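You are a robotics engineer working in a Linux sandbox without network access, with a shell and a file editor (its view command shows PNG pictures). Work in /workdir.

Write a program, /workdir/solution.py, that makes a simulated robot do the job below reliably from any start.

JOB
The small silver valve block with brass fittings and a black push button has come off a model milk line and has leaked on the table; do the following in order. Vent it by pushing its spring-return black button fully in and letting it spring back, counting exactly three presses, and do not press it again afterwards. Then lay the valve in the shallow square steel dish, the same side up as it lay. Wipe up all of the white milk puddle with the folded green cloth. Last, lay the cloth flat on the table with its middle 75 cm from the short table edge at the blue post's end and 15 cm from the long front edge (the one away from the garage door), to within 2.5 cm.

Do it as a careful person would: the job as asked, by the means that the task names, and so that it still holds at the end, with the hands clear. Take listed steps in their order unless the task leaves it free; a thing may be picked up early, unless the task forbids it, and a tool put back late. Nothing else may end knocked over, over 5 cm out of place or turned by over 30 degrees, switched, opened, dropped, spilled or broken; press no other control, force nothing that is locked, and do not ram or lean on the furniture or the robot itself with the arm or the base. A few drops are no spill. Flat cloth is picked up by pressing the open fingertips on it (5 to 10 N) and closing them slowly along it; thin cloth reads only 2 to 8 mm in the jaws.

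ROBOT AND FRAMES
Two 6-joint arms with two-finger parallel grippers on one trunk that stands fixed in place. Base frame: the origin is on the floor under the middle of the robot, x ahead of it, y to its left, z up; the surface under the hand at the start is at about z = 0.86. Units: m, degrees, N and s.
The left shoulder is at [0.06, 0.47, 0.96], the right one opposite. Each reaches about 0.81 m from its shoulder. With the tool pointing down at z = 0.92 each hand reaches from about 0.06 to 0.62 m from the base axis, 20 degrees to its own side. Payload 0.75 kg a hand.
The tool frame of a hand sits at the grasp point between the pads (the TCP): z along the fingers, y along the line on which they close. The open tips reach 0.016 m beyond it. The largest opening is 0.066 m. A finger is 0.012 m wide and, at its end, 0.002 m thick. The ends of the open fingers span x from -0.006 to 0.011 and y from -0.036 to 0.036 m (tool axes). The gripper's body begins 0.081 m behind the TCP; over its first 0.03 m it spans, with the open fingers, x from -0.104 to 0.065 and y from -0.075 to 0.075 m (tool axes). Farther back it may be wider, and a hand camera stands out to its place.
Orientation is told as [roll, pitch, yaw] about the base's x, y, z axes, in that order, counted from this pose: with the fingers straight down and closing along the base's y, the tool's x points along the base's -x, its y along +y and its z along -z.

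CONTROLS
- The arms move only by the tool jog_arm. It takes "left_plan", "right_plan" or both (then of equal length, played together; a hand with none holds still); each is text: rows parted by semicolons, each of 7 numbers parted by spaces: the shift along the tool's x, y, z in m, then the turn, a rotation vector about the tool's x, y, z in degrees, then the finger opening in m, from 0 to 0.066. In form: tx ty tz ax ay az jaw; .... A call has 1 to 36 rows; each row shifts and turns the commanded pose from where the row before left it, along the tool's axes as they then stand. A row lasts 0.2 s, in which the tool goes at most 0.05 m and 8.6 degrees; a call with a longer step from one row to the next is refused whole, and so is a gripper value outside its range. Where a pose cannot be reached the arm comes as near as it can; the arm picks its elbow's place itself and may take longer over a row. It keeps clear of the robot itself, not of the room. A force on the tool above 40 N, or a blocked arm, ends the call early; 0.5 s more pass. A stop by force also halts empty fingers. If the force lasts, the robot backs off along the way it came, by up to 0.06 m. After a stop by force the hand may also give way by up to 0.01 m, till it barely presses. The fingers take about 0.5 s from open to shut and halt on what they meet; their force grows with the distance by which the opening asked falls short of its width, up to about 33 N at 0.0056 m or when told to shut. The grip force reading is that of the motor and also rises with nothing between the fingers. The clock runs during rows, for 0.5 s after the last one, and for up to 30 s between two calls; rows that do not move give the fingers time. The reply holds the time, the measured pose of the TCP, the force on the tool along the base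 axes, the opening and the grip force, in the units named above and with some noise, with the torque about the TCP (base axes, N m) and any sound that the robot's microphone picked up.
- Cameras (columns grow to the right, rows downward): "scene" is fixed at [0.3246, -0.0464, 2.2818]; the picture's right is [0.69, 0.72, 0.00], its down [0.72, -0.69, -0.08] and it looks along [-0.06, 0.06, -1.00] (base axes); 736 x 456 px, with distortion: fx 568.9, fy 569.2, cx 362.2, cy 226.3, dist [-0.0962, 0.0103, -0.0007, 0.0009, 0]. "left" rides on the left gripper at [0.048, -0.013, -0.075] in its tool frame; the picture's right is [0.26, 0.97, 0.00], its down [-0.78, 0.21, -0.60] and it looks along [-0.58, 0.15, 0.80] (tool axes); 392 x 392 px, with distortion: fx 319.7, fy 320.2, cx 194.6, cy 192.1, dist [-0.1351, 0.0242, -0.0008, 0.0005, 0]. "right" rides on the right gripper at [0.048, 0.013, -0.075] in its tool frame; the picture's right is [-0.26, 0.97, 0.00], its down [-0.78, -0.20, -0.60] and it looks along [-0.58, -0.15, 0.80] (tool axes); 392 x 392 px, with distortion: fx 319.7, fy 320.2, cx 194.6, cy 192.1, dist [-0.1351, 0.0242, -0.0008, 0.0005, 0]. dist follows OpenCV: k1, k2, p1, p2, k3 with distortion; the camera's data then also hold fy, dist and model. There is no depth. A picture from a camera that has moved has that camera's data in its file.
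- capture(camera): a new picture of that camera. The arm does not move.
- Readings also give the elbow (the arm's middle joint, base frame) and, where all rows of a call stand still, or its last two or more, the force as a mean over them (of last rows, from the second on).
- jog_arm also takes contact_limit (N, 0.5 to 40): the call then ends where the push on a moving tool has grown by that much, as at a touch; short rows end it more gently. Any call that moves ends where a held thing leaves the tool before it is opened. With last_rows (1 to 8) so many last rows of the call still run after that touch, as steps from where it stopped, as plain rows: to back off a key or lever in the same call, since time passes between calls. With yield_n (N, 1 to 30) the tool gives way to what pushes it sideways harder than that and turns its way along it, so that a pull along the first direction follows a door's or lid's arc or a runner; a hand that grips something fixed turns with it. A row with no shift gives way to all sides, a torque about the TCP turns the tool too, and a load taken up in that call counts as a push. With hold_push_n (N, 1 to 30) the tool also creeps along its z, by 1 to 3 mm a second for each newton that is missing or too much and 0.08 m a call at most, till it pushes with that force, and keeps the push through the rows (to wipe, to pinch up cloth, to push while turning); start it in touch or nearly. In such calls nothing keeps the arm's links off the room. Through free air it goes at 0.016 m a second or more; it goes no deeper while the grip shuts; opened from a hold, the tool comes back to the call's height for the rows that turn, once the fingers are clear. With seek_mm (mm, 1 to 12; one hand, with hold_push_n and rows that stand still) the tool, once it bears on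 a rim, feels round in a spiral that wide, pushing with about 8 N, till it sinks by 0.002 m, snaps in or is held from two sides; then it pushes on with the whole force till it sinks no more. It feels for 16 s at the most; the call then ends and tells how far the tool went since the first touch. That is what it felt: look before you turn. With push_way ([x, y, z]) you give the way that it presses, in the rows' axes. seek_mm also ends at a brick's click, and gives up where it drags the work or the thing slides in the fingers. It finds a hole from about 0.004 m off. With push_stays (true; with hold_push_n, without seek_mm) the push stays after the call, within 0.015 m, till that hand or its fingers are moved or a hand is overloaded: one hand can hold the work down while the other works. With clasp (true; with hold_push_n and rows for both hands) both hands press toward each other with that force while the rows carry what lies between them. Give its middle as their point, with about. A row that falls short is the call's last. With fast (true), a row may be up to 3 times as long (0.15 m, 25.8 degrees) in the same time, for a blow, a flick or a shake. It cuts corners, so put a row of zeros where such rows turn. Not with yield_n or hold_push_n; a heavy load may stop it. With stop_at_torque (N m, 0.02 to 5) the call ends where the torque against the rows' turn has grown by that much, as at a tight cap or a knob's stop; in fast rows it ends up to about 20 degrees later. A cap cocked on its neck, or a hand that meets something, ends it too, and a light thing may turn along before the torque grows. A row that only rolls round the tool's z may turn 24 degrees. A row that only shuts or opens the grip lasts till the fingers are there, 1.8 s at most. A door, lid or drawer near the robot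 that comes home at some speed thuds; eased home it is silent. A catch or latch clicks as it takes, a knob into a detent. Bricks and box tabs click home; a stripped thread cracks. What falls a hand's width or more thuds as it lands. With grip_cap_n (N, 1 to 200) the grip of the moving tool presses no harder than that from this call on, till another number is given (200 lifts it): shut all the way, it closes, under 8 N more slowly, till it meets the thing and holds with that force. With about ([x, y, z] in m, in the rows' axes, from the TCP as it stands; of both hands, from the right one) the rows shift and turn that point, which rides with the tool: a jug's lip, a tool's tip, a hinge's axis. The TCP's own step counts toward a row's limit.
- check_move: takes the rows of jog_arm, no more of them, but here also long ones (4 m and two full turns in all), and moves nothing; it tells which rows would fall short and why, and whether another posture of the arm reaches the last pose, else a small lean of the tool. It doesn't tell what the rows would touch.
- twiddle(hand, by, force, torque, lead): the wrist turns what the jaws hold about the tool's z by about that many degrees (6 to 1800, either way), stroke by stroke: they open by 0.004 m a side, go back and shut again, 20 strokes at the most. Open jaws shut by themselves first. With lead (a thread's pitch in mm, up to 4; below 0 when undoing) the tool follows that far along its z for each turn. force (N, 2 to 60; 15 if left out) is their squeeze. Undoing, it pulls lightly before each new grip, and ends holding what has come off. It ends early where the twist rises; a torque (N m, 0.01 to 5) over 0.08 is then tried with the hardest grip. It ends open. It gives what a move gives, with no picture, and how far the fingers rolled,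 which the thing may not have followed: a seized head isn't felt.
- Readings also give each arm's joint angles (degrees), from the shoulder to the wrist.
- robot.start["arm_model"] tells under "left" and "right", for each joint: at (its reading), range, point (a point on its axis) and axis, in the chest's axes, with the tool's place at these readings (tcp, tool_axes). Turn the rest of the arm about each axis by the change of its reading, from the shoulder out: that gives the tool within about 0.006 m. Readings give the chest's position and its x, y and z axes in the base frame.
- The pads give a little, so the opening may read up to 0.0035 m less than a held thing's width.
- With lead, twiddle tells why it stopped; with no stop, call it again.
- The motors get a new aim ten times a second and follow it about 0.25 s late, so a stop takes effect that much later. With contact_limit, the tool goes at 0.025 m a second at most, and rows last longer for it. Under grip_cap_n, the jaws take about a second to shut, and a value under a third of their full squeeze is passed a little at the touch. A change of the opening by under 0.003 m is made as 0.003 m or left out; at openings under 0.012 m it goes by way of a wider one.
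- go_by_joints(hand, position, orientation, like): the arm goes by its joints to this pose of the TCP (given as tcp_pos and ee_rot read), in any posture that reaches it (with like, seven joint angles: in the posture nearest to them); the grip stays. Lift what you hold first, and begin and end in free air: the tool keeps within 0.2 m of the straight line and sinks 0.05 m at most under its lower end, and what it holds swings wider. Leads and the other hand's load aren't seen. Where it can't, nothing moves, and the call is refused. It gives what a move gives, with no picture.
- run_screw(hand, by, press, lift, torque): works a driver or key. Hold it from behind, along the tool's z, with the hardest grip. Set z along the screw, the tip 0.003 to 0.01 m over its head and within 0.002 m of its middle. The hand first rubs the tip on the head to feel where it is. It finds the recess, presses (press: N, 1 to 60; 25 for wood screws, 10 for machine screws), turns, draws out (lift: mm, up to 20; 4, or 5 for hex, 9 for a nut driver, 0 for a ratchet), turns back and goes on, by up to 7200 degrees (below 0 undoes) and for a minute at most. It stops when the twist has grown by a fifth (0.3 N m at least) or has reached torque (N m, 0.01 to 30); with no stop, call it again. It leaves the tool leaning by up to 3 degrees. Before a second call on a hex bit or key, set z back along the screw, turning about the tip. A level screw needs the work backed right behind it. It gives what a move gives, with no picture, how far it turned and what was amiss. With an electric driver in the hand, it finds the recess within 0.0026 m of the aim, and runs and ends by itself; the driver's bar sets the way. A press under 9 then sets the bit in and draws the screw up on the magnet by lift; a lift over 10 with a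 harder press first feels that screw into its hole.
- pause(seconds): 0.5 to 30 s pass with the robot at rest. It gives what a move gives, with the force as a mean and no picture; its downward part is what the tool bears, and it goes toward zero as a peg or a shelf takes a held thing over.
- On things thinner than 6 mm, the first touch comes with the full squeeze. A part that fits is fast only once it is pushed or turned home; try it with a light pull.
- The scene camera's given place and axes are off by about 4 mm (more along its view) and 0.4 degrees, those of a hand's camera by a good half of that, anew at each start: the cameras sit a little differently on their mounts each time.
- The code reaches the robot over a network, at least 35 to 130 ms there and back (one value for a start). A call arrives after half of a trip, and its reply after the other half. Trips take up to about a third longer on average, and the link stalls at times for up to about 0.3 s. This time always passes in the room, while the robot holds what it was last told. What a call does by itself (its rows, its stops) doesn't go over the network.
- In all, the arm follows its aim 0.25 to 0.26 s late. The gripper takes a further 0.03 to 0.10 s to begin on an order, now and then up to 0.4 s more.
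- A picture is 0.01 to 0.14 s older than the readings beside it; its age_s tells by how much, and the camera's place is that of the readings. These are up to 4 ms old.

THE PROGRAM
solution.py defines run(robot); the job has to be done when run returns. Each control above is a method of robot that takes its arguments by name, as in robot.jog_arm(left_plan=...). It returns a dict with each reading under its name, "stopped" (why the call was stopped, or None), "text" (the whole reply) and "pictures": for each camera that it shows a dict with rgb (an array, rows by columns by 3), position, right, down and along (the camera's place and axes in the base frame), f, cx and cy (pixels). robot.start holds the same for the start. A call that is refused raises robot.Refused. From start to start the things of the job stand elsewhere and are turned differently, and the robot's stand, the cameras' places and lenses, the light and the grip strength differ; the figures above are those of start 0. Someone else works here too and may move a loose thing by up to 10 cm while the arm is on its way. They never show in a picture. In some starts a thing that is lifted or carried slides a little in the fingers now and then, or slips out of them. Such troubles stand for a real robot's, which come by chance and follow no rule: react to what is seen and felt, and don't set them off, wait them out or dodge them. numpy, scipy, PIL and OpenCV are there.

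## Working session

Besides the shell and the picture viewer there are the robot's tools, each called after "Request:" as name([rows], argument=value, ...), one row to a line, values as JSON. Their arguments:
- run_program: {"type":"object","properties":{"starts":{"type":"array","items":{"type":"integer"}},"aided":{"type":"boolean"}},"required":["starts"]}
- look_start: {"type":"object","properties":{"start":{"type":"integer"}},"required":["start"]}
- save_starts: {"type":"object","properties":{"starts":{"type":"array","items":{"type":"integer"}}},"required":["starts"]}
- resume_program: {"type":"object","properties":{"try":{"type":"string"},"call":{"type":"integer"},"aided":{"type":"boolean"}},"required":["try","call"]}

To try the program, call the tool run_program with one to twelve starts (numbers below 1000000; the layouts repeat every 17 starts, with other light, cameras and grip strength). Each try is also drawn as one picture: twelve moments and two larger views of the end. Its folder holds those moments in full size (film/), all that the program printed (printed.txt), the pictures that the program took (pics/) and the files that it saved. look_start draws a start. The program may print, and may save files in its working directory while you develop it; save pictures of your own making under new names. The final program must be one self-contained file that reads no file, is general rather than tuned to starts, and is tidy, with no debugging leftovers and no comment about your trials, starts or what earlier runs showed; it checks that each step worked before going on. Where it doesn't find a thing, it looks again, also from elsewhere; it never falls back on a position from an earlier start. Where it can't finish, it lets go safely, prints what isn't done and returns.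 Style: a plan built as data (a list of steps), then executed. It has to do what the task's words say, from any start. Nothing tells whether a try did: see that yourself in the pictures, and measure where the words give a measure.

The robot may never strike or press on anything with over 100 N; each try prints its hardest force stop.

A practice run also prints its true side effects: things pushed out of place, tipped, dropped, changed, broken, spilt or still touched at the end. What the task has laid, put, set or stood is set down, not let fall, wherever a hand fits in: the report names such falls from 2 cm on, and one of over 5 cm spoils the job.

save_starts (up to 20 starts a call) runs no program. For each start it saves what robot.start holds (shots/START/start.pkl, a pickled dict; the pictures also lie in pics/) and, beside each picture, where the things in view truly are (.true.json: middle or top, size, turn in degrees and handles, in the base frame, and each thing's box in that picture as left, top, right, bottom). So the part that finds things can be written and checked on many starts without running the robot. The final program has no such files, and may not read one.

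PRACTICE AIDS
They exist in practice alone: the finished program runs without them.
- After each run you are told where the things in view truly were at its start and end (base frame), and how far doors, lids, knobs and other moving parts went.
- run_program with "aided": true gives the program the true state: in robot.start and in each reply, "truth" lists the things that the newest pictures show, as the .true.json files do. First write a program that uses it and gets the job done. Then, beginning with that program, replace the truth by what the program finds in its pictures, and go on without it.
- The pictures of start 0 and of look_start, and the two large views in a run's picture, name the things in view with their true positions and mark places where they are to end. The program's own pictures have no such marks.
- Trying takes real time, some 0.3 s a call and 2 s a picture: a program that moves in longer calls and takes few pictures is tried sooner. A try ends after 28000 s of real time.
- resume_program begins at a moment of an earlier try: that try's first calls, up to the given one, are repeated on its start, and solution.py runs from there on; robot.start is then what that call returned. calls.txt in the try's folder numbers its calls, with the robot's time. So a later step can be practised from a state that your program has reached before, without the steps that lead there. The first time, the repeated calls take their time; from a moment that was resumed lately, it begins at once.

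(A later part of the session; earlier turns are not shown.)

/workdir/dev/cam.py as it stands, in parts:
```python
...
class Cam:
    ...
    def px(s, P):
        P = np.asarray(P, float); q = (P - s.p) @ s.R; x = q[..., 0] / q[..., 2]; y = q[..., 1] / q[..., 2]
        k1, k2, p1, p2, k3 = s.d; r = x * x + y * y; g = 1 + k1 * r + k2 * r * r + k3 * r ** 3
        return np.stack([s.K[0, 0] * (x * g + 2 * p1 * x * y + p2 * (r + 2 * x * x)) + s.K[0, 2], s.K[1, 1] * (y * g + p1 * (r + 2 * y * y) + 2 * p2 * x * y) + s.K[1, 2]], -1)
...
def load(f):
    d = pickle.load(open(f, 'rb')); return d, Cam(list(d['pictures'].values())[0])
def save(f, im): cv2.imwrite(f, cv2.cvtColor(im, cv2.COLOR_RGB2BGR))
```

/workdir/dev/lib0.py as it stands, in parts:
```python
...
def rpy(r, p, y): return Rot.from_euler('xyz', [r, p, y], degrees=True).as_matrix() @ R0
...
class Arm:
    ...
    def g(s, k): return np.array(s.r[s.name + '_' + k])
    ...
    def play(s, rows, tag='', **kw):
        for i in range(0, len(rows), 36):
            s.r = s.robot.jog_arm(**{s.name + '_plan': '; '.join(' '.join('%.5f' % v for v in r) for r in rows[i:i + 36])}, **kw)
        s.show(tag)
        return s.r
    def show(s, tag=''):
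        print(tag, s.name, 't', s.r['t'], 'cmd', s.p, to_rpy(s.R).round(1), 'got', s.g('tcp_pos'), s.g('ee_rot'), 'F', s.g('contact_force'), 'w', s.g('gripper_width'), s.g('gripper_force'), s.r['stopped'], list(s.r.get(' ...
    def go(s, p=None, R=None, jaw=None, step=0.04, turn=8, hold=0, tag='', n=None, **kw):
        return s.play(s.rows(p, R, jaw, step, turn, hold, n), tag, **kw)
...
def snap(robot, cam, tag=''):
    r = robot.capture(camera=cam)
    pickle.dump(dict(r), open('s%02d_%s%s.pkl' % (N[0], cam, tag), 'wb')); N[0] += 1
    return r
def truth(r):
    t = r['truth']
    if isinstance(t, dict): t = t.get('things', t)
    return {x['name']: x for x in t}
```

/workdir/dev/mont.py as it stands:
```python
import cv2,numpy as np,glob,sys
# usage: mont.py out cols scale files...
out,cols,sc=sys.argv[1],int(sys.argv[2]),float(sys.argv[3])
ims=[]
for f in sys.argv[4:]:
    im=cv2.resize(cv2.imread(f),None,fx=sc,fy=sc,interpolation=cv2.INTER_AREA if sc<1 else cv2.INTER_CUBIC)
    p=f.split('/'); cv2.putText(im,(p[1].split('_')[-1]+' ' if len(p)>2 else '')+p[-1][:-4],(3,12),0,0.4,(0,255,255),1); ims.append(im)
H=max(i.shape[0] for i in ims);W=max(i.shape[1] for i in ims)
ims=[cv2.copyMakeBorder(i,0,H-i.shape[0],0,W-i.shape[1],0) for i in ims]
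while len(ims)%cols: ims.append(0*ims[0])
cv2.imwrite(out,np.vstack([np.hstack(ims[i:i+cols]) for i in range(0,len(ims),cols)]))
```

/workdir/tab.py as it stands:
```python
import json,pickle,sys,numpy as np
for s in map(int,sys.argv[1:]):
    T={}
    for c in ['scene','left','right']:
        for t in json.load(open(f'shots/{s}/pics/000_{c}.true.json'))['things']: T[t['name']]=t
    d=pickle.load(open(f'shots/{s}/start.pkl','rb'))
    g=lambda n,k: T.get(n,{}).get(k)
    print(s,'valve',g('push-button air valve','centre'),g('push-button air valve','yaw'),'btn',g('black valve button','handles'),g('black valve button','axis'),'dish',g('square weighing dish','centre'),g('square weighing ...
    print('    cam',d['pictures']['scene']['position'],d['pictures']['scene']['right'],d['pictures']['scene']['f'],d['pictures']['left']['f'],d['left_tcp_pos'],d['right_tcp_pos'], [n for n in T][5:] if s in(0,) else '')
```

```bash
cd /workdir; head -16 runs/004_start0/printed.txt | cut -c1-200; python3 dev/mont.py pics/a.png 5 0.8 $(ls runs/004_start0/pics/*_{left,right}.png | grep -v 000_ | sort)
```

```text
 left t 3.2 cmd [0.36 0.16 0.98] [   0.  -20. -100.] got [0.3586 0.1604 0.9838] [   0.3  -20.1 -100.2] F [-3.7  0.4  2.8] w 0.066 0.1 None [] []
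 right t 5.0 cmd [ 0.31  -0.215  0.95 ] [0. 0. 0.] got [ 0.3098 -0.2138  0.9456] [-0.5  0.7 -0.2] F [10.7 11.3 -0.1] w 0.066 0.0 None [] []
hover {'name': 'folded cleaning cloth', 'centre': [0.31, -0.215, 0.87], 'size': [0.161, 0.168, 0.02], 'yaw': -33.0, 'tilt': 0, 'foot_top_z': [0.86, 0.88]}
 right t 8.0 cmd [ 0.31  -0.215  0.91 ] [0. 0. 0.] got [ 0.311 -0.214  0.917] [ 0.9 -0.7 -0.3] F [1.4 1.6 7.6] w 0.066 0.1 None [] []
 right t 9.8 cmd [ 0.31  -0.215  0.9  ] [0. 0. 0.] got [ 0.3114 -0.2137  0.9071] [ 0.9 -0.7 -0.3] F [2.2 2.1 6.2] w 0.066 0.1 None [] []
 right t 11.6 cmd [ 0.31  -0.215  0.89 ] [0. 0. 0.] got [ 0.3111 -0.2141  0.897 ] [ 0.8 -0.6 -0.3] F [ 0.2 -0.4  6.2] w 0.066 0.0 None [] []
 right t 13.2 cmd [ 0.31  -0.215  0.885] [0. 0. 0.] got [ 0.3118 -0.2133  0.8934] [ 0.9 -0.7 -0.3] F [2.1 0.7 9.2] w 0.066 0.1 None [] []
 right t 14.8 cmd [ 0.31  -0.215  0.88 ] [0. 0. 0.] got [ 0.3117 -0.2132  0.8902] [ 1.  -0.9 -0.3] F [0.  0.  9.3] w 0.066 0.1 None [] []
 right t 16.4 cmd [ 0.31  -0.215  0.875] [0. 0. 0.] got [ 0.312  -0.2126  0.8877] [ 1.2 -1.  -0.4] F [-0.5  0.3 13.2] w 0.066 0.0 None [] []
 right t 18.0 cmd [ 0.31  -0.215  0.87 ] [0. 0. 0.] got [ 0.3128 -0.2116  0.8863] [ 1.7 -1.2 -0.4] F [-3.1 -1.4 24.5] w 0.066 0.0 None [] []
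 right t 19.6 cmd [ 0.31  -0.215  0.865] [0. 0. 0.] got [ 0.3134 -0.2113  0.8858] [ 1.9 -1.3 -0.4] F [-2.9 -2.4 33.8] w 0.066 0.0 None [] []
pressed {'name': 'folded cleaning cloth', 'centre': [0.312, -0.215, 0.864], 'size': [0.161, 0.168, 0.02], 'yaw': -33.0, 'tilt': 2, 'foot_top_z': [0.851, 0.878]}
 right t 23.5 cmd [ 0.31  -0.215  0.865] [0. 0. 0.] got [ 0.317  -0.2128  0.8856] [ 1.9 -2.  -0.2] F [-2.2 -7.4 25.2] w 0.0 25.7 None [] []
pinched {'name': 'folded cleaning cloth', 'centre': [0.317, -0.183, 0.865], 'size': [0.161, 0.168, 0.02], 'yaw': -33.0, 'tilt': 1, 'foot_top_z': [0.853, 0.877]}
 right t 26.7 cmd [ 0.385 -0.06   0.865] [0. 0. 0.] got [ 0.379  -0.0582  0.8854] [ 1.4 -0.3  0.4] F [-20.  -22.8  14.9] w 0.0 25.8 None [] []
slid {'name': 'folded cleaning cloth', 'centre': [0.372, -0.031, 0.865], 'size': [0.161, 0.168, 0.02], 'yaw': -20.0, 'tilt': 1, 'foot_top_z': [0.854, 0.877]}
```

View /workdir/pics/a.png

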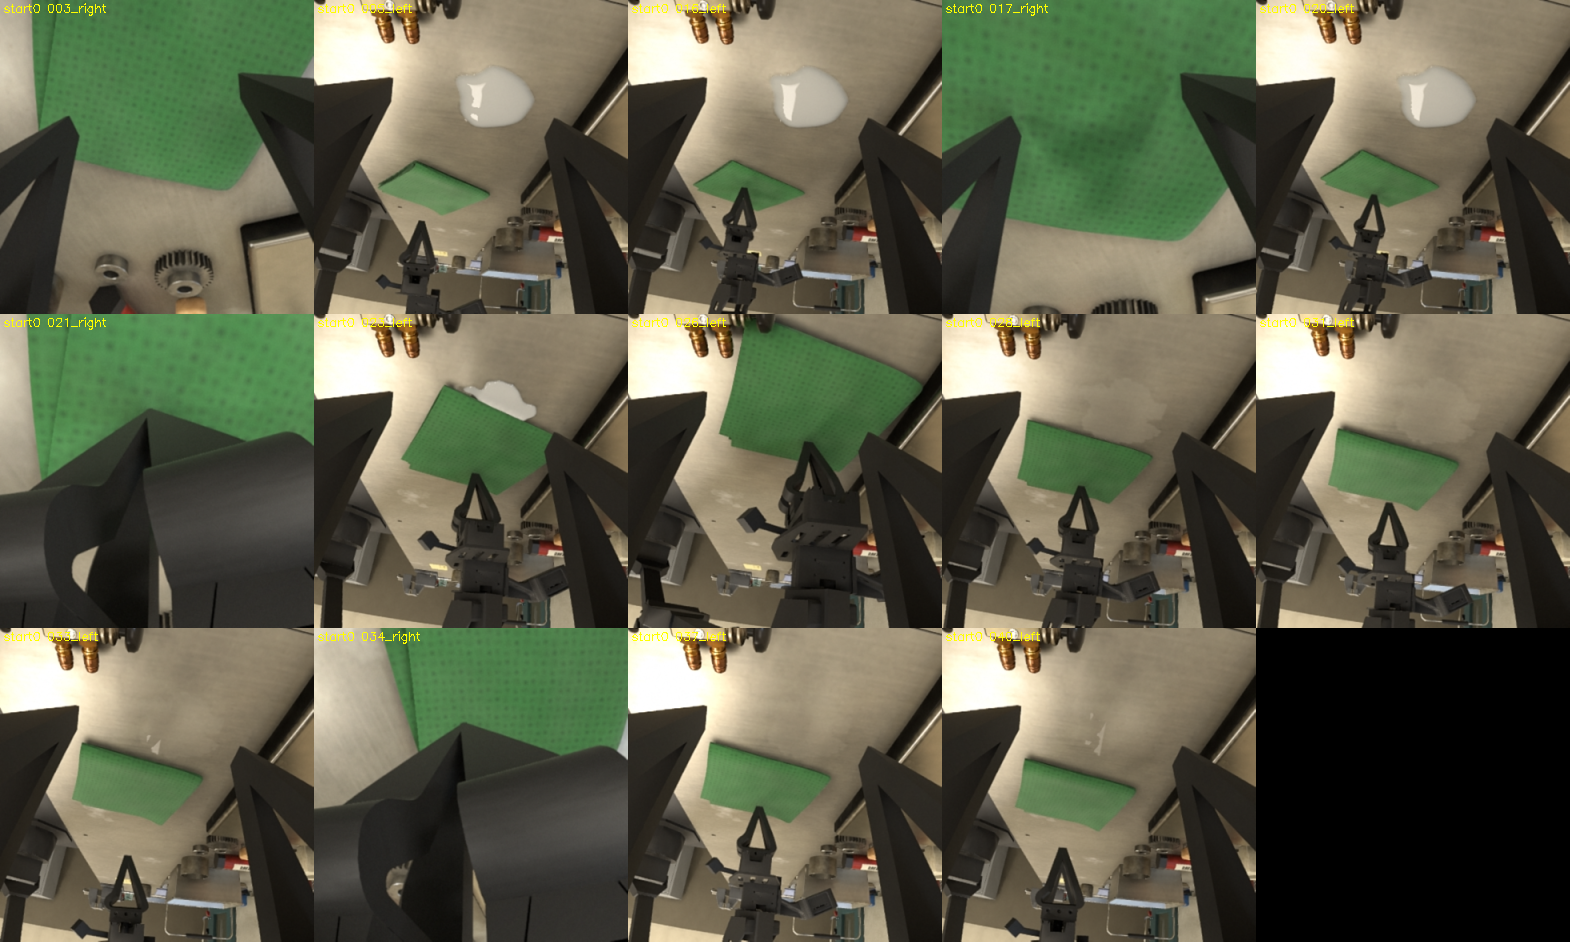

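```bash
cd /workdir; cat > dev/e2.py <<'E'
def run(robot):
    L, A = Arm(robot, 'left'), Arm(robot, 'right')
    T = truth(robot.start); v = T['folded cleaning cloth']; c = np.array(v['centre'])
    L.go([0.36, 0.19, 0.99], rpy(0, -15, -100))
    def look(t):
        r = snap(robot, 'left'); x = truth(r).get('folded cleaning cloth'); print(t, x['centre'], x['yaw'], x['tilt']); return np.array(x['centre'])
    for push, n, roll in ((7, 33, 0), (5, 33, -2), (10, 33, 2)):
        A.go([c[0], c[1], 0.95], rpy(roll, 0, 0))
        A.go([c[0], c[1], 0.89], step=0.01, hold=2)
        r = A.play([[0] * 6 + [0.066]] * 10, hold_push_n=push); look('pressed')
        r = A.play([[0] * 6 + [j] for j in np.linspace(0.064, 0, n)] + [[0] * 7] * 3, hold_push_n=push); A.jaw = 0
        if push == 7: print(r['text'][-400:])
        look('pinched')
        A.go(A.p + [0, 0, 0.06], step=0.01); look('lift')
        if A.g('gripper_width') > 0.001:
            snap(robot, 'right'); A.go(A.p - [0, 0, 0.05], step=0.01); A.go(jaw=0.066, hold=3); A.go(A.p + [0, 0, 0.05], step=0.01)
        A.go(jaw=0.066); c = look('open')
        A.r = robot.go_by_joints(hand='right', position=[c[0], c[1], 0.98], orientation=[0, 0, 0]); A.p = np.array([c[0], c[1], 0.98]); A.R = rpy(0, 0, 0); A.show('sync')
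    A.go([c[0], c[1], 0.95], rpy(0, 0, -33))
    A.go([c[0], c[1], 0.874], step=0.01, hold=2); look('down')
    A.go([0.37, -0.12, 0.874], rpy(0, 0, 0), step=0.015, turn=3); look('slid')
    for k in range(3):
        A.go([0.37, 0.02, 0.874], step=0.015)
        A.go([0.37, -0.12, 0.874], step=0.015); look('back')
    A.go([0.37, -0.12, 0.98], step=0.015); look('up')
    for k in range(3):
        robot.pause(seconds=30); look('wait')
E
cat dev/lib0.py dev/e2.py > solution.py
```

```text
(no output)
```

Request:
run_program(starts=[0], aided=true)

```text
start 0: the program ran to its end; ended at 176 s after 56 calls; force stops 0; side effects: none; picture: runs/005_start0/film.png
truly, at the start (base frame, m): black valve button middle [0.335, 0.151, 0.876], slid to -0.0 (shut 0.0, open 0.004); push-button air valve middle [0.299, 0.153, 0.874], turned 96.0 degrees; weigh dish top [0.375, 0.425, 0.864], turned -12.0 degrees; folded cleaning cloth middle [0.31, -0.215, 0.87], turned -33.0 degrees; table front strip top [0.325, -0.12, 0.86], turned -90.0 degrees; square weighing dish middle [0.375, 0.425, 0.866], turned -12.0 degrees; steel spur gear middle [0.525, -0.255, 0.874], turned -90.0 degrees; set-screw shaft collar middle [0.5, -0.33, 0.867], turned -90.0 degrees; bearing inner ring middle [0.621, 0.313, 0.892], turned to 0.0 degrees (shut 0.0, open 360.0); scrubbing brush middle [0.615, -0.265, 0.877], turned -8.0 degrees; black pillow block bearing middle [0.623, 0.313, 0.893], turned -90.0 degrees
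truly, at the end (base frame, m): black valve button middle [0.335, 0.151, 0.876], slid to -0.0 (shut 0.0, open 0.004); push-button air valve middle [0.299, 0.153, 0.874], turned 96.0 degrees; weigh dish top [0.375, 0.425, 0.864], turned -12.0 degrees; folded cleaning cloth middle [0.364, -0.125, 0.87], turned -3.0 degrees; table front strip top [0.325, -0.12, 0.86], turned -90.0 degrees; steel spur gear middle [0.525, -0.255, 0.874], turned -90.0 degrees; set-screw shaft collar middle [0.5, -0.33, 0.867], turned -90.0 degrees; square weighing dish middle [0.375, 0.425, 0.866], turned -12.0 degrees; scrubbing brush middle [0.615, -0.265, 0.877], turned -8.0 degrees; bearing inner ring middle [0.621, 0.313, 0.892], turned to 0.0 degrees (shut 0.0, open 360.0); black pillow block bearing middle [0.623, 0.313, 0.893], turned -90.0 degrees; push-type grease gun middle [0.622, -0.355, 0.879], turned 2.0 degrees; tin with rust-guard oil middle [0.515, -0.445, 0.882], turned -90.0 degrees; dark v-belt sheave middle [0.604, 0.452, 0.872], turned -90.0 degrees; polished stepped shaft middle [0.672, 0.427, 0.873], turned -90.0 degrees; stainless tank lid middle [0.75, 0.018, 0.891], turned -90.0 degrees
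truly, parts that move: black valve button slides from 0 (shut) to 4 (open) mm: -0 at the start, -0 to -0 on the way, -0 at the end; bearing inner ring turns from 0 (shut) to 360 (open) degrees: 0 at the start, 0 to 0 on the way, 0 at the end
 2.1 -0.3 -0.1] F [ 1.5  0.9 18.7] w 0.0656 0.2 None [] []
pressed [0.303, -0.221, 0.867] -33.0 0
 right t 54.4 cmd [ 0.303 -0.221  0.89 ] [2. 0. 0.] got [ 0.3053 -0.2217  0.8873] [ 2.3 -0.5 -0.2] F [ 1.3 -2.1 15.7] w 0.0 26.0 None [] []
pinched [0.306, -0.188, 0.866] -33.0 1
 right t 56.3 cmd [ 0.303 -0.221  0.95 ] [2. 0. 0.] got [ 0.2994 -0.2247  0.9268] [0.4 1.9 0. ] F [  0.7  -0.6 -10.6] w 0.0 26.0 None [] []
lift [0.3, -0.192, 0.87] -33.0 0
 right t 57.6 cmd [ 0.303 -0.221  0.95 ] [2. 0. 0.] got [ 0.2994 -0.2249  0.9273] [0.2 1.8 0. ] F [ -0.2   0.4 -10.8] w 0.066 0.0 None [] []
open [0.3, -0.192, 0.87] -33.0 0
sync right t 58.7 cmd [ 0.3   -0.192  0.98 ] [0. 0. 0.] got [ 0.2984 -0.195   0.9752] [-0.4  0.6  0.2] F [ -8.1 -11.1  -4.8] w 0.066 0.1 None [] []
 right t 60.3 cmd [ 0.3   -0.192  0.95 ] [  0.   0. -33.] got [ 0.3008 -0.1931  0.95  ] [  0.    0.1 -32.9] F [2.9 1.4 6.1] w 0.066 0.1 None [] []
 right t 62.9 cmd [ 0.3   -0.192  0.874] [  0.   0. -33.] got [ 0.3017 -0.1913  0.8864] [  1.5  -0.2 -33. ] F [ 0.4  0.2 27.7] w 0.0653 0.1 None [] []
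down [0.3, -0.191, 0.866] -33.0 0
 right t 65.8 cmd [ 0.37  -0.12   0.874] [0. 0. 0.] got [ 0.3676 -0.1207  0.8865] [ 0.7 -0.4 -1.4] F [-18.1 -16.7  17.9] w 0.066 1.1 None [] []
slid [0.366, -0.123, 0.866] -5.0 0
 right t 68.5 cmd [0.37  0.02  0.874] [0. 0. 0.] got [0.3785 0.0135 0.886 ] [ 0.5 -0.8 -0.7] F [-13.  -27.3  12. ] w 0.066 0.3 None [] []
 right t 71.1 cmd [ 0.37  -0.12   0.874] [0. 0. 0.] got [ 0.368  -0.1066  0.8865] [ 2.1 -0.9  0.5] F [ 9.7 20.5 21.6] w 0.0644 0.0 None [] []
back [0.367, -0.108, 0.866] -3.0 1
 right t 73.7 cmd [0.37  0.02  0.874] [0. 0. 0.] got [0.3778 0.0147 0.8862] [ 0.5 -0.7 -0.7] F [-13.3 -27.3  11.3] w 0.066 0.1 None [] []
 right t 76.4 cmd [ 0.37  -0.12   0.874] [0. 0. 0.] got [ 0.3692 -0.1079  0.8873] [ 2.  -0.8  0.5] F [ 9.5 20.3 19.9] w 0.0646 0.1 None [] []
back [0.368, -0.109, 0.866] -3.0 0
 right t 79.1 cmd [0.37  0.02  0.874] [0. 0. 0.] got [0.3783 0.0149 0.886 ] [ 0.4 -0.8 -0.6] F [-13.1 -26.9  10.4] w 0.066 0.0 None [] []
 right t 81.7 cmd [ 0.37  -0.12   0.874] [0. 0. 0.] got [ 0.3681 -0.1067  0.886 ] [ 1.8 -1.   0.4] F [ 9.1 21.2 22.2] w 0.0646 0.1 None [] []
back [0.367, -0.108, 0.866] -2.0 1
 right t 84.0 cmd [ 0.37 -0.12  0.98] [0. 0. 0.] got [ 0.3675 -0.1204  0.9545] [-2.4  2.2  0. ] F [-0.9  0.  -9.4] w 0.066 0.1 None [] []
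up [0.364, -0.125, 0.87] -3.0 0
wait [0.364, -0.125, 0.87] -3.0 0
wait [0.364, -0.125, 0.87] -3.0 0
wait [0.364, -0.125, 0.87] -3.0 0
```

```bash
cd /workdir; head -36 runs/005_start0/printed.txt | cut -c1-200; python3 dev/mont.py pics/a.png 4 1 $(ls runs/005_start0/pics/*_left.png | sort | tail -8)
```

```text
 left t 3.2 cmd [0.36 0.19 0.99] [   0.  -15. -100.] got [0.359  0.1898 0.9958] [   0.5  -15.4 -100.1] F [-0.5 -2.1  5.1] w 0.066 0.1 None [] []
 right t 5.0 cmd [ 0.31  -0.215  0.95 ] [0. 0. 0.] got [ 0.3103 -0.2141  0.9457] [-0.4  0.8  0.2] F [11.3 12.1  0.3] w 0.066 0.1 None [] []
 right t 7.2 cmd [ 0.31  -0.215  0.89 ] [0. 0. 0.] got [ 0.3118 -0.2138  0.8974] [ 1.  -0.5  0. ] F [1.9 0.4 6.8] w 0.066 0.0 None [] []
 right t 9.8 cmd [ 0.31  -0.215  0.89 ] [0. 0. 0.] got [ 0.3123 -0.2134  0.8896] [ 1.2 -0.7 -0.1] F [ 0.4  0.9 12.1] w 0.066 0.0 None [] []
pressed [0.31, -0.215, 0.867] -33.0 0
 right t 18.3 cmd [ 0.31  -0.215  0.89 ] [0. 0. 0.] got [ 0.3136 -0.2131  0.8879] [ 1.3 -1.1 -0.1] F [-0.6 -2.5 12.3] w 0.0 25.5 None [] []

right_mean force: [0.82, -1.33, 12.42]
right_moment: [-0.17, 0.22, 0.0]
right_gripper_width: 0.0
right_gripper_force: 25.5
right_joint angles: [45.3, 8.2, 0.0, 114.3, 0.2, 55.9, 45.2]
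right_elbow: [0.1322, -0.3979, 1.2478]
right joints allow a turn about the tool's z of: [130.0, -220.0]
chest position: [-0.0, 0.0, 0.96]
chest axes: [[1.0, 0.0, 0.0001], [0.0, 1.0, -0.0001], [-0.0001, 0.0001, 1.0]]
pinched [0.313, -0.181, 0.866] -33.0 0
 right t 20.2 cmd [ 0.31  -0.215  0.95 ] [0. 0. 0.] got [ 0.3079 -0.2171  0.9266] [-0.8  1.1  0. ] F [ 1.3 -0.7 -9. ] w 0.0 26.1 None [] []
lift [0.308, -0.185, 0.87] -33.0 0
 right t 21.5 cmd [ 0.31  -0.215  0.95 ] [0. 0. 0.] got [ 0.3079 -0.2171  0.9271] [-0.8  1.1  0. ] F [ 0.7  0.  -9.9] w 0.066 0.1 None [] []
open [0.308, -0.185, 0.87] -33.0 0
sync right t 22.6 cmd [ 0.308 -0.185  0.98 ] [0. 0. 0.] got [ 0.3067 -0.1885  0.9731] [-0.3  0.6  0. ] F [ -8.2 -10.   -5.3] w 0.066 0.0 None [] []
 right t 23.5 cmd [ 0.308 -0.185  0.95 ] [-2.  0.  0.] got [ 0.3081 -0.1849  0.95  ] [-2.1  0.1 -0.1] F [-1.2 -2.5  3.6] w 0.066 0.2 None [] []
 right t 25.7 cmd [ 0.308 -0.185  0.89 ] [-2.  0.  0.] got [ 0.3072 -0.1855  0.8921] [-2.   0.   0.1] F [1.2 1.7 9.6] w 0.0656 0.1 None [] []
 right t 28.3 cmd [ 0.308 -0.185  0.89 ] [-2.  0.  0.] got [ 0.3074 -0.1853  0.8904] [-1.8 -0.1  0.1] F [1.9 2.  9.2] w 0.0658 0.0 None [] []
pressed [0.308, -0.185, 0.867] -33.0 1
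 right t 36.2 cmd [ 0.308 -0.185  0.89 ] [-2.  0.  0.] got [ 0.3075 -0.1837  0.8888] [-1.3 -0.2  0.2] F [ 0.9  2.6 10. ] w 0.0 25.8 None [] []
pinched [0.307, -0.215, 0.867] -33.0 0
 right t 38.1 cmd [ 0.308 -0.185  0.95 ] [-2.  0.  0.] got [ 0.3041 -0.1894  0.9279] [-3.9  1.8 -0.1] F [ -0.2   0.1 -10. ] w 0.0 26.0 None [] []
lift [0.303, -0.221, 0.87] -33.0 0
 right t 39.4 cmd [ 0.308 -0.185  0.95 ] [-2.  0.  0.] got [ 0.3047 -0.1894  0.9292] [-4.   1.8 -0.1] F [-2.  -1.4 -9.1] w 0.0656 0.0 None [] []
open [0.303, -0.221, 0.87] -33.0 0
sync right t 40.5 cmd [ 0.303 -0.221  0.98 ] [0. 0. 0.] got [ 0.3044 -0.2189  0.9684] [-1.2  1.1  0. ] F [10.4 12.  -0.5] w 0.0656 0.1 None [] []
 right t 41.3 cmd [ 0.303 -0.221  0.95 ] [2. 0. 0.] got [ 0.3035 -0.2211  0.9458] [0.9 0.7 0.1] F [6.1 7.9 3.3] w 0.0656 0.1 None [] []
 right t 43.5 cmd [ 0.303 -0.221  0.89 ] [2. 0. 0.] got [ 0.3033 -0.2212  0.8922] [ 1.9 -0.1  0. ] F [ 0.4  0.6 10.4] w 0.0658 0.1 None [] []
 right t 46.1 cmd [ 0.303 -0.221  0.89 ] [2. 0. 0.] got [ 0.3037 -0.2209  0.8891] [ 2.1 -0.3 -0.1] F [ 1.5  0.9 18.7] w 0.0656 0.2 None [] []
```

View /workdir/pics/a.png

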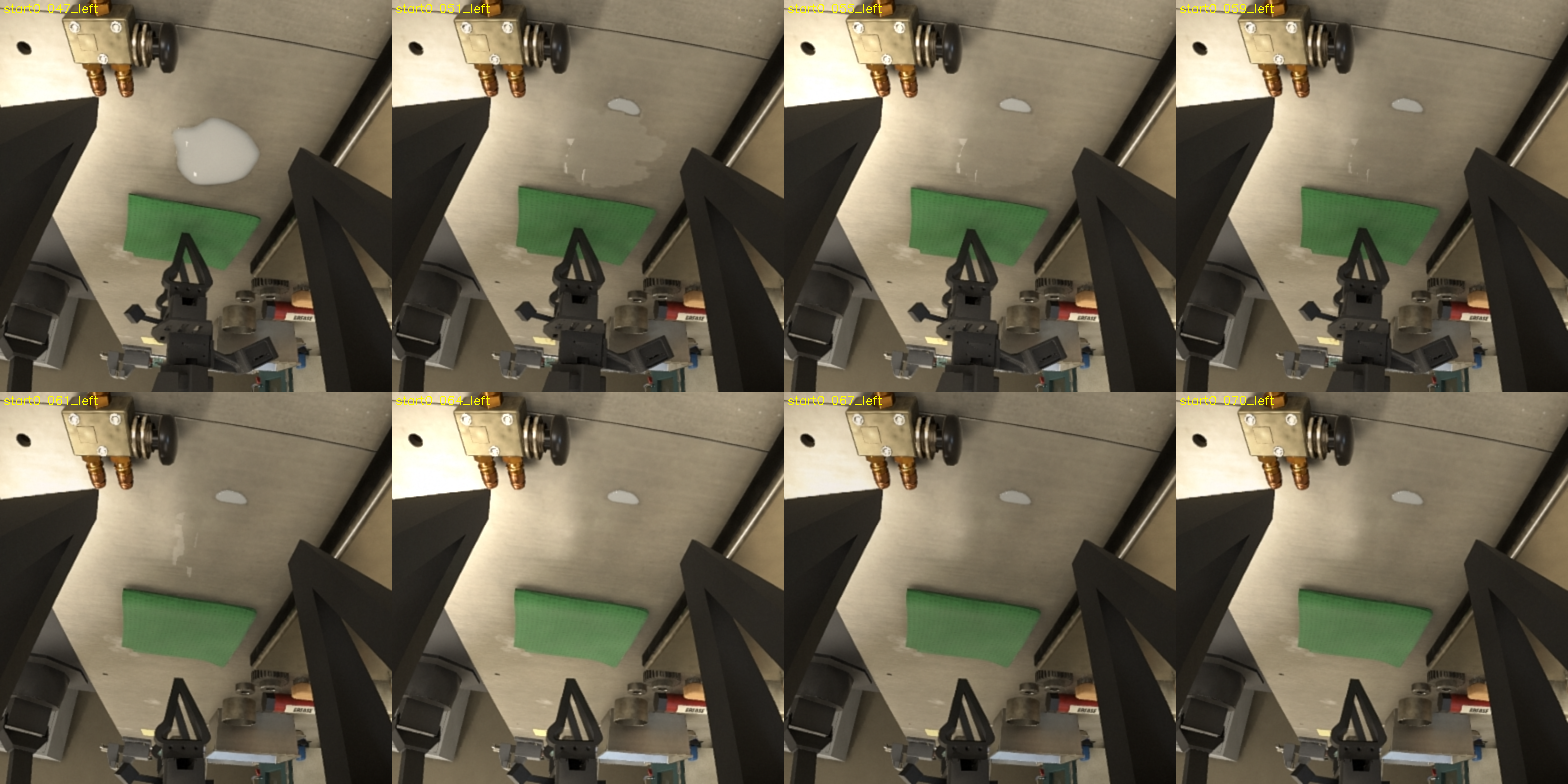

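```bash
cd /workdir; python3 - <<'E'
import sys; sys.path.insert(0,'dev')
from cam import *
import glob
fs=sorted(glob.glob('runs/003_start0/s*_left.pkl'))
ims=[load(f)[1].rgb for f in (fs[3],fs[5],fs[4])]+[pickle.load(open(f'shots/{s}/start.pkl','rb'))['pictures']['left']['rgb'] for s in (11,)]+[load(sorted(glob.glob('runs/005_start0/s*_left.pkl'))[-1])[1].rgb]
rows=[]
for im in ims:
    f=im.astype(np.float32)+8
    g=f.mean(2); ref=np.median(f[(g>80)&(g<240)],0); print(ref)
    n=f/ref
    a=np.log(n[...,0]/n[...,2]); b=np.log(n[...,0]/n[...,1])
    v=lambda x,lo,hi: np.repeat((np.clip((x-lo)/(hi-lo),0,1)*255).astype(np.uint8)[...,None],3,2)
    rows.append(np.vstack([x[:260,40:350] for x in (im,v(a,0,1),v(b,0,0.4),v(n.max(2),0,1))]))
save('pics/a.png',np.hstack(rows))
E
```

```text
[143. 134. 108.]
[182. 170. 148.]
[177. 162. 136.]
[149. 134. 113.]
[142. 131. 108.]
```

View /workdir/pics/a.png

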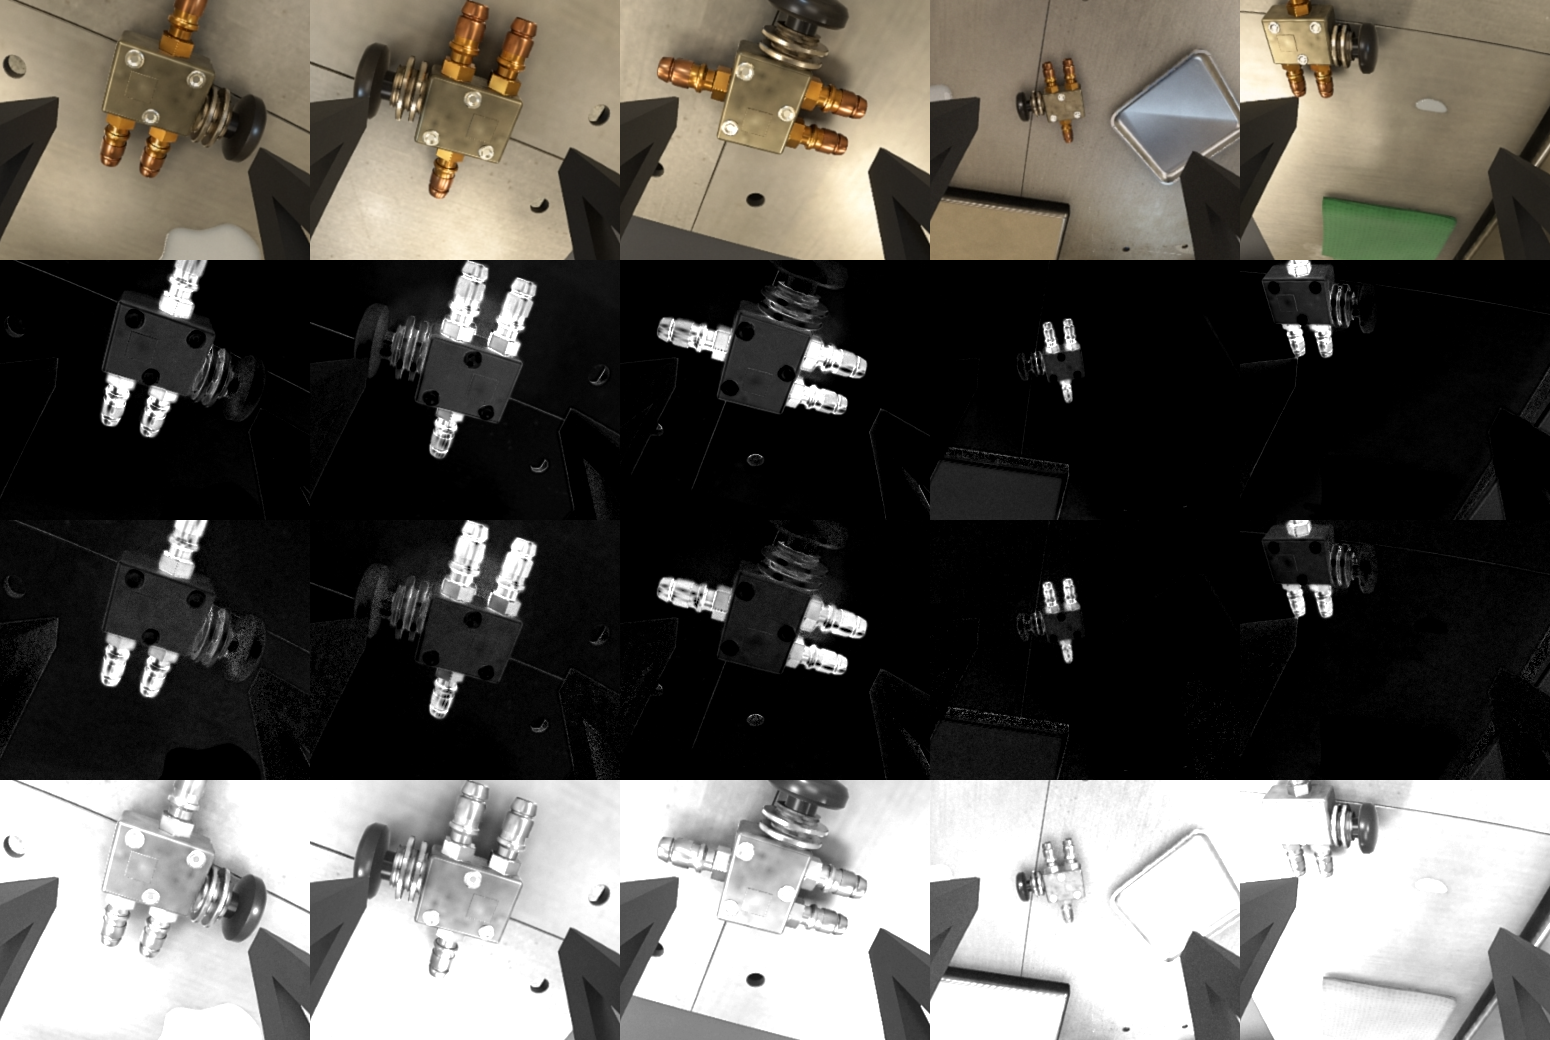

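Request:
save_starts(starts=[17,18,19,20,21,22,23,24,25,26,27,28,29,30,31,32,33,34,35,36])

```text
shots/17: start.pkl, pics/000_scene.true.json, pics/000_right.true.json, pics/000_left.true.json
shots/18: start.pkl, pics/000_scene.true.json, pics/000_right.true.json, pics/000_left.true.json
shots/19: start.pkl, pics/000_scene.true.json, pics/000_right.true.json, pics/000_left.true.json
shots/20: start.pkl, pics/000_scene.true.json, pics/000_right.true.json, pics/000_left.true.json
shots/21: start.pkl, pics/000_scene.true.json, pics/000_right.true.json, pics/000_left.true.json
shots/22: start.pkl, pics/000_scene.true.json, pics/000_right.true.json, pics/000_left.true.json
shots/23: start.pkl, pics/000_scene.true.json, pics/000_right.true.json, pics/000_left.true.json
shots/24: start.pkl, pics/000_scene.true.json, pics/000_right.true.json, pics/000_left.true.json
shots/25: start.pkl, pics/000_scene.true.json, pics/000_right.true.json, pics/000_left.true.json
shots/26: start.pkl, pics/000_scene.true.json, pics/000_right.true.json, pics/000_left.true.json
shots/27: start.pkl, pics/000_scene.true.json, pics/000_right.true.json, pics/000_left.true.json
shots/28: start.pkl, pics/000_scene.true.json, pics/000_right.true.json, pics/000_left.true.json
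shots/29: start.pkl, pics/000_scene.true.json, pics/000_right.true.json, pics/000_left.true.json
shots/30: start.pkl, pics/000_scene.true.json, pics/000_right.true.json, pics/000_left.true.json
shots/31: start.pkl, pics/000_scene.true.json, pics/000_right.true.json, pics/000_left.true.json
shots/32: start.pkl, pics/000_scene.true.json, pics/000_right.true.json, pics/000_left.true.json
shots/33: start.pkl, pics/000_scene.true.json, pics/000_right.true.json, pics/000_left.true.json
shots/34: start.pkl, pics/000_scene.true.json, pics/000_right.true.json, pics/000_left.true.json
shots/35: start.pkl, pics/000_scene.true.json, pics/000_right.true.json, pics/000_left.true.json
shots/36: start.pkl, pics/000_scene.true.json, pics/000_right.true.json, pics/000_left.true.json
```

```bash
cd /workdir; python3 tab.py 0 17 34 1 18 35 2 19 | cut -c1-230; python3 - <<'E'
import pickle,numpy as np
np.set_printoptions(precision=4,suppress=True)
import sys; sys.path.insert(0,'dev')
from lib0 import *
for s in list(range(17,37)):
    d=pickle.load(open(f'shots/{s}/start.pkl','rb')); p=d['pictures']['left']; R=rpy(*d['left_ee_rot'])
    print(s,d['pictures']['scene']['position'],d['pictures']['scene']['f'],d['pictures']['scene']['rgb'].shape[:2],R.T@(p['position']-d['left_tcp_pos']),R.T@p['along'],p['f'],p['cx'],p['cy'],p['dist'][0])
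E
python3 dev/mont.py pics/a.png 4 0.52 $(for s in $(seq 17 36); do echo shots/$s/pics/000_scene.png; done)
```

```text
0 valve [0.299, 0.153, 0.874] 96.0 btn [[0.341, 0.152, 0.876]] [-0.99, -0.1, 0.0] dish [0.375, 0.425, 0.866] -12.0 cloth [0.31, -0.215, 0.87] [0.161, 0.168, 0.02] -33.0 strip [0.325, -0.12, 0.86] -90.0
    cam [ 0.3246 -0.0464  2.2818] [0.6891 0.7246 0.    ] 568.9 319.7 [0.2893, 0.2046, 1.1277] [0.288, -0.0308, 1.0374] ['square weighing dish', 'steel spur gear', 'set-screw shaft collar', 'bearing inner ring', 'scrubbing brush', 
17 valve [0.299, 0.153, 0.874] 96.0 btn [[0.341, 0.152, 0.876]] [-0.99, -0.1, 0.0] dish [0.375, 0.425, 0.866] -12.0 cloth [0.31, -0.215, 0.87] [0.161, 0.168, 0.02] -33.0 strip [0.325, -0.12, 0.86] -90.0
    cam [0.3514 0.3062 1.9061] [-0.9158  0.4017  0.    ] 393.3 319.7 [0.316, 0.2741, 1.1283] [0.3437, -0.0834, 1.0374] 
34 valve [0.299, 0.153, 0.874] 96.0 btn [[0.341, 0.152, 0.876]] [-0.99, -0.1, 0.0] dish [0.375, 0.425, 0.866] -12.0 cloth [0.31, -0.215, 0.87] [0.161, 0.168, 0.02] -33.0 strip [0.325, -0.12, 0.86] -90.0
    cam [ 0.4369 -0.1352  1.8946] [0.8215 0.5702 0.    ] 420.2 319.7 [0.2814, 0.2157, 1.1572] [0.2861, -0.0483, 1.0867] 
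1 valve [0.291, 0.106, 0.874] 79.0 btn [[0.331, 0.093, 0.876]] [-0.98, 0.19, 0.0] dish [0.245, 0.276, 0.866] 5.0 cloth [0.317, -0.261, 0.87] [0.161, 0.168, 0.02] -78.0 strip [0.325, -0.17, 0.86] -90.0
    cam [ 0.2933 -0.1641  2.2393] [0.761  0.6488 0.    ] 548.2 319.7 [0.3606, 0.2125, 1.064] [0.2674, -0.1118, 1.0686] 
18 valve [0.291, 0.106, 0.874] 79.0 btn [[0.331, 0.093, 0.876]] [-0.98, 0.19, 0.0] dish [0.245, 0.276, 0.866] 5.0 cloth [0.317, -0.261, 0.87] [0.161, 0.168, 0.02] -78.0 strip [0.325, -0.17, 0.86] -90.0
    cam [-0.0617 -0.1468  1.849 ] [ 0.4966 -0.868   0.    ] 568.9 319.7 [0.306, 0.1794, 1.0942] [0.338, -0.1041, 1.0376] 
35 valve [0.291, 0.106, 0.874] 79.0 btn [[0.331, 0.093, 0.876]] [-0.98, 0.19, 0.0] dish [0.245, 0.276, 0.866] 5.0 cloth [0.317, -0.261, 0.87] [0.161, 0.168, 0.02] -78.0 strip [0.325, -0.17, 0.86] -90.0
    cam [ 0.1997 -0.1205  2.2471] [0.9955 0.0952 0.    ] 568.9 319.7 [0.3142, 0.164, 1.0994] [0.3341, -0.1162, 1.0375] 
2 valve [0.386, 0.138, 0.874] -114.0 btn [[0.35, 0.159, 0.876]] [0.91, -0.41, 0.0] dish [0.349, 0.378, 0.866] 97.0 cloth [0.272, -0.272, 0.87] [0.161, 0.168, 0.02] -49.0 strip [0.325, -0.17, 0.86] -90.0
    cam [0.4032 0.0315 2.2762] [0.0472 0.9989 0.    ] 568.9 319.7 [0.3164, 0.1602, 1.0383] [0.3364, -0.1108, 1.0376] 
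19 valve [0.386, 0.138, 0.874] -114.0 btn [[0.35, 0.159, 0.876]] [0.91, -0.41, 0.0] dish [0.349, 0.378, 0.866] 97.0 cloth [0.272, -0.272, 0.87] [0.161, 0.168, 0.02] -49.0 strip [0.325, -0.17, 0.86] -90.0
    cam [-0.095  -0.0967  1.871 ] [ 0.3266 -0.9452  0.    ] 535.4 319.7 [0.4158, 0.2594, 1.0378] [0.3421, -0.0916, 1.0372] 
17 [0.3514 0.3062 1.9061] 393.3 (456, 736) [ 0.0482 -0.0131 -0.0757] [-0.5777  0.1506  0.8022] 319.7 194.6 192.1 -0.1351
18 [-0.0617 -0.1468  1.849 ] 568.9 (456, 736) [ 0.0485 -0.0133 -0.0756] [-0.579   0.1518  0.801 ] 319.7 194.6 192.1 -0.1351
19 [-0.095  -0.0967  1.871 ] 535.4 (456, 736) [ 0.048  -0.0133 -0.0757] [-0.5766  0.1538  0.8024] 319.7 194.6 192.1 -0.1351
20 [ 0.229  -0.0492  1.9096] 470.6 (456, 736) [ 0.0483 -0.0135 -0.0757] [-0.5774  0.1514  0.8023] 319.7 194.6 192.1 -0.1351
21 [0.5533 0.1487 1.8473] 551.2 (456, 736) [ 0.0481 -0.0134 -0.0758] [-0.5771  0.1518  0.8023] 319.7 194.6 192.1 -0.1351
22 [-0.0392  0.354   2.0141] 568.9 (456, 736) [ 0.0481 -0.0135 -0.076 ] [-0.5766  0.151   0.803 ] 319.7 194.6 192.1 -0.1351
23 [0.557 0.024 1.846] 568.9 (456, 736) [ 0.0484 -0.0131 -0.0757] [-0.5765  0.1528  0.8026] 319.7 194.6 192.1 -0.1351
24 [0.3062 0.1283 1.8797] 491.7 (456, 736) [ 0.0481 -0.0134 -0.0758] [-0.5765  0.1532  0.8026] 319.7 194.6 192.1 -0.1351
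25 [0.4435 0.1476 1.8973] 450.8 (456, 736) [ 0.0482 -0.0132 -0.0756] [-0.5768  0.1514  0.8027] 319.7 194.6 192.1 -0.1351
26 [0.3164 0.0928 1.9097] 394.0 (456, 736) [ 0.0484 -0.0132 -0.0758] [-0.5771  0.1523  0.8023] 319.7 194.6 192.1 -0.1351
27 [ 0.5809 -0.1708  2.2334] 567.4 (456, 736) [ 0.0484 -0.013  -0.0758] [-0.5771  0.153   0.8023] 319.7 194.6 192.1 -0.1351
28 [ 0.4276 -0.2436  2.1639] 568.9 (456, 736) [ 0.0481 -0.013  -0.0758] [-0.5781  0.152   0.8017] 319.7 194.6 192.1 -0.1351
29 [0.0272 0.1451 1.9024] 516.6 (456, 736) [ 0.0482 -0.0132 -0.0758] [-0.5773  0.1538  0.8019] 319.7 194.6 192.1 -0.1351
30 [0.2723 0.047  1.8517] 466.0 (456, 736) [ 0.0481 -0.0131 -0.0759] [-0.5755  0.1533  0.8033] 319.7 194.6 192.1 -0.1351
31 [-0.0932  0.0801  1.812 ] 568.9 (456, 736) [ 0.0483 -0.0134 -0.0756] [-0.5765  0.154   0.8024] 319.7 194.6 192.1 -0.1351
32 [ 0.0191 -0.1475  1.8318] 489.3 (456, 736) [ 0.0484 -0.013  -0.0759] [-0.5762  0.1521  0.803 ] 319.7 194.6 192.1 -0.1351
33 [0.3721 0.1133 1.8716] 549.0 (456, 736) [ 0.0483 -0.0134 -0.0757] [-0.5778  0.154   0.8015] 319.7 194.6 192.1 -0.1351
34 [ 0.4369 -0.1352  1.8946] 420.2 (456, 736) [ 0.0483 -0.0131 -0.0755] [-0.5766  0.1537  0.8024] 319.7 194.6 192.1 -0.1351
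35 [ 0.1997 -0.1205  2.2471] 568.9 (456, 736) [ 0.0481 -0.0132 -0.0757] [-0.5777  0.1547  0.8015] 319.7 194.6 192.1 -0.1351
36 [0.0219 0.0744 2.2707] 568.9 (456, 736) [ 0.048 -0.013 -0.076] [-0.5758  0.153   0.8031] 319.7 194.6 192.1 -0.1351
```

View /workdir/pics/a.png

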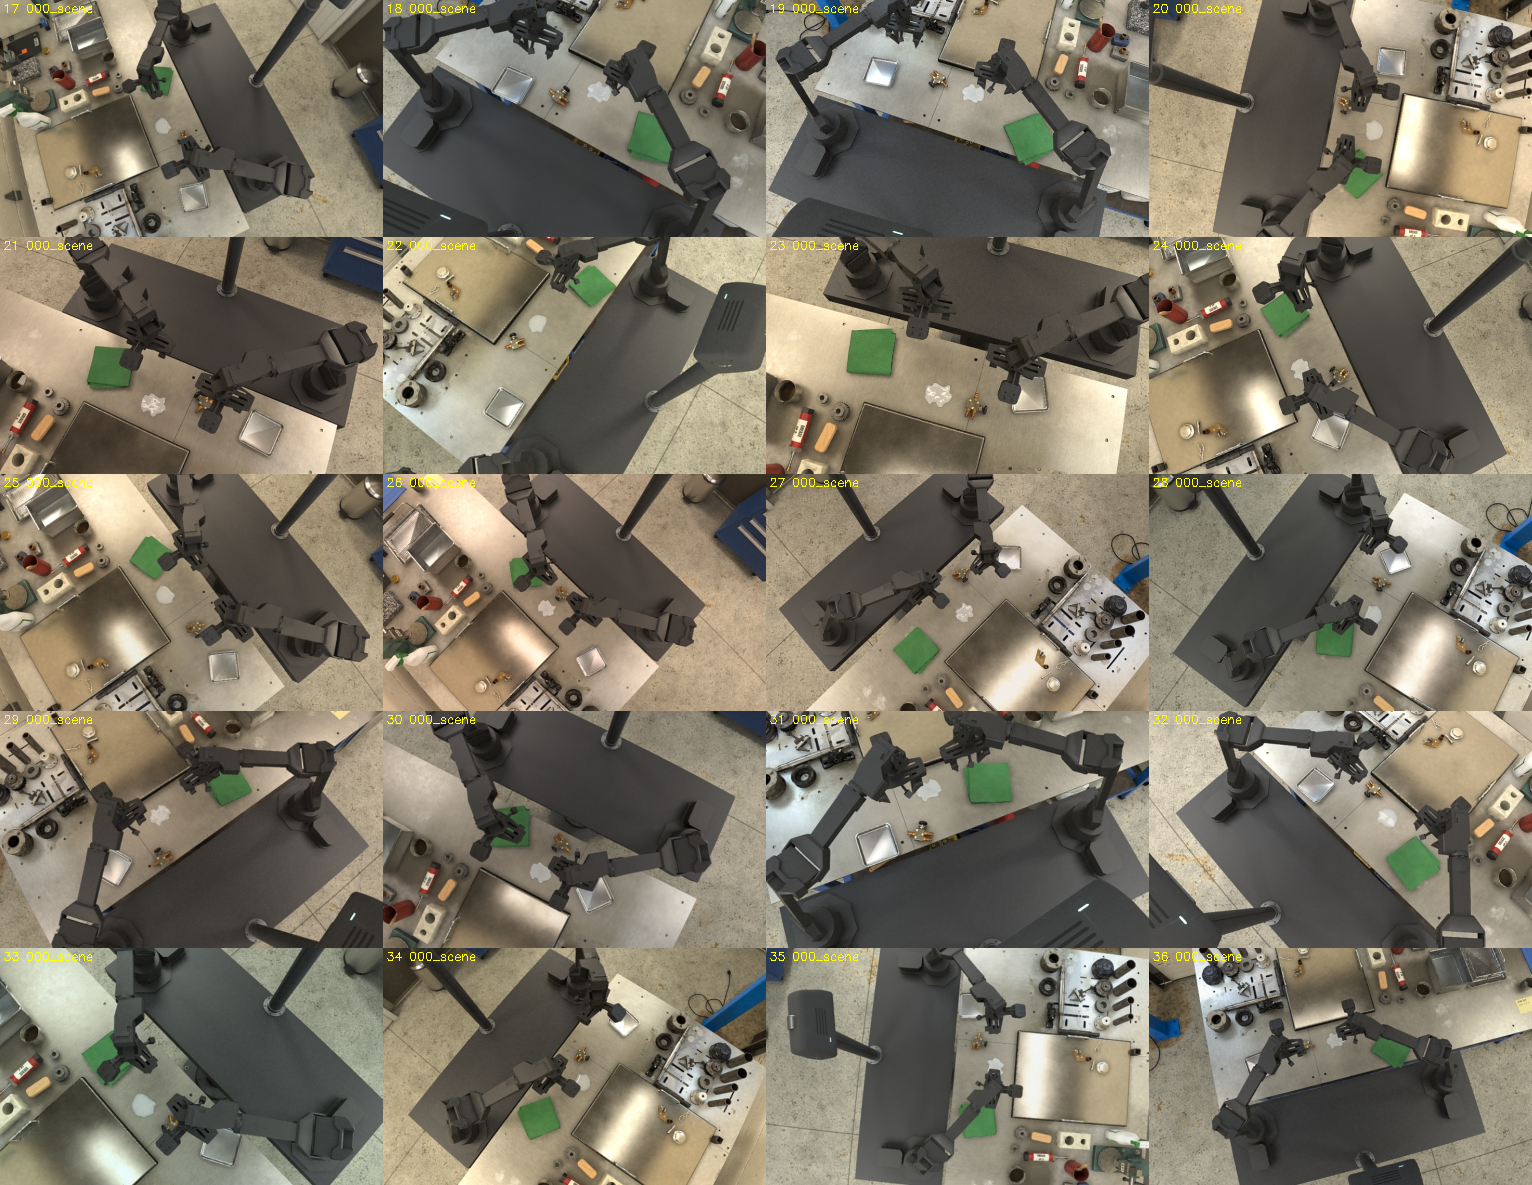

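```bash
cd /workdir; python3 - <<'E'
import sys; sys.path.insert(0,'dev')
from cam import *
ims=[pickle.load(open(f'shots/{s}/start.pkl','rb'))['pictures']['left']['rgb'] for s in range(37)]
m=np.mean(ims,0).astype(np.uint8)
ims2=[pickle.load(open(f'shots/{s}/start.pkl','rb'))['pictures']['right']['rgb'] for s in range(37)]
m2=np.mean(ims2,0).astype(np.uint8)
from lib0 import *
out=[]
for side,mm in (('left',m),('right',m2)):
    d=pickle.load(open(f'shots/0/start.pkl','rb')); c=Cam(d['pictures'][side]); R=rpy(*d[side+'_ee_rot']); p=np.array(d[side+'_tcp_pos'])
    o=cv2.resize((255*(mm/255.)**0.6).astype(np.uint8),None,fx=2,fy=2,interpolation=cv2.INTER_CUBIC)
    for y in (-0.033,0.033):
        for x in (-0.006,0,0.006):
            for z in (0.016,0):
                uv=c.px(p+R@[x,y,z]); cv2.circle(o,tuple((uv*2+0.5).round().astype(int)),2,(255,0,0) if z else (0,255,0),-1)
    out.append(o)
save('pics/a.png',np.hstack(out))
E
```

```text
(no output)
```

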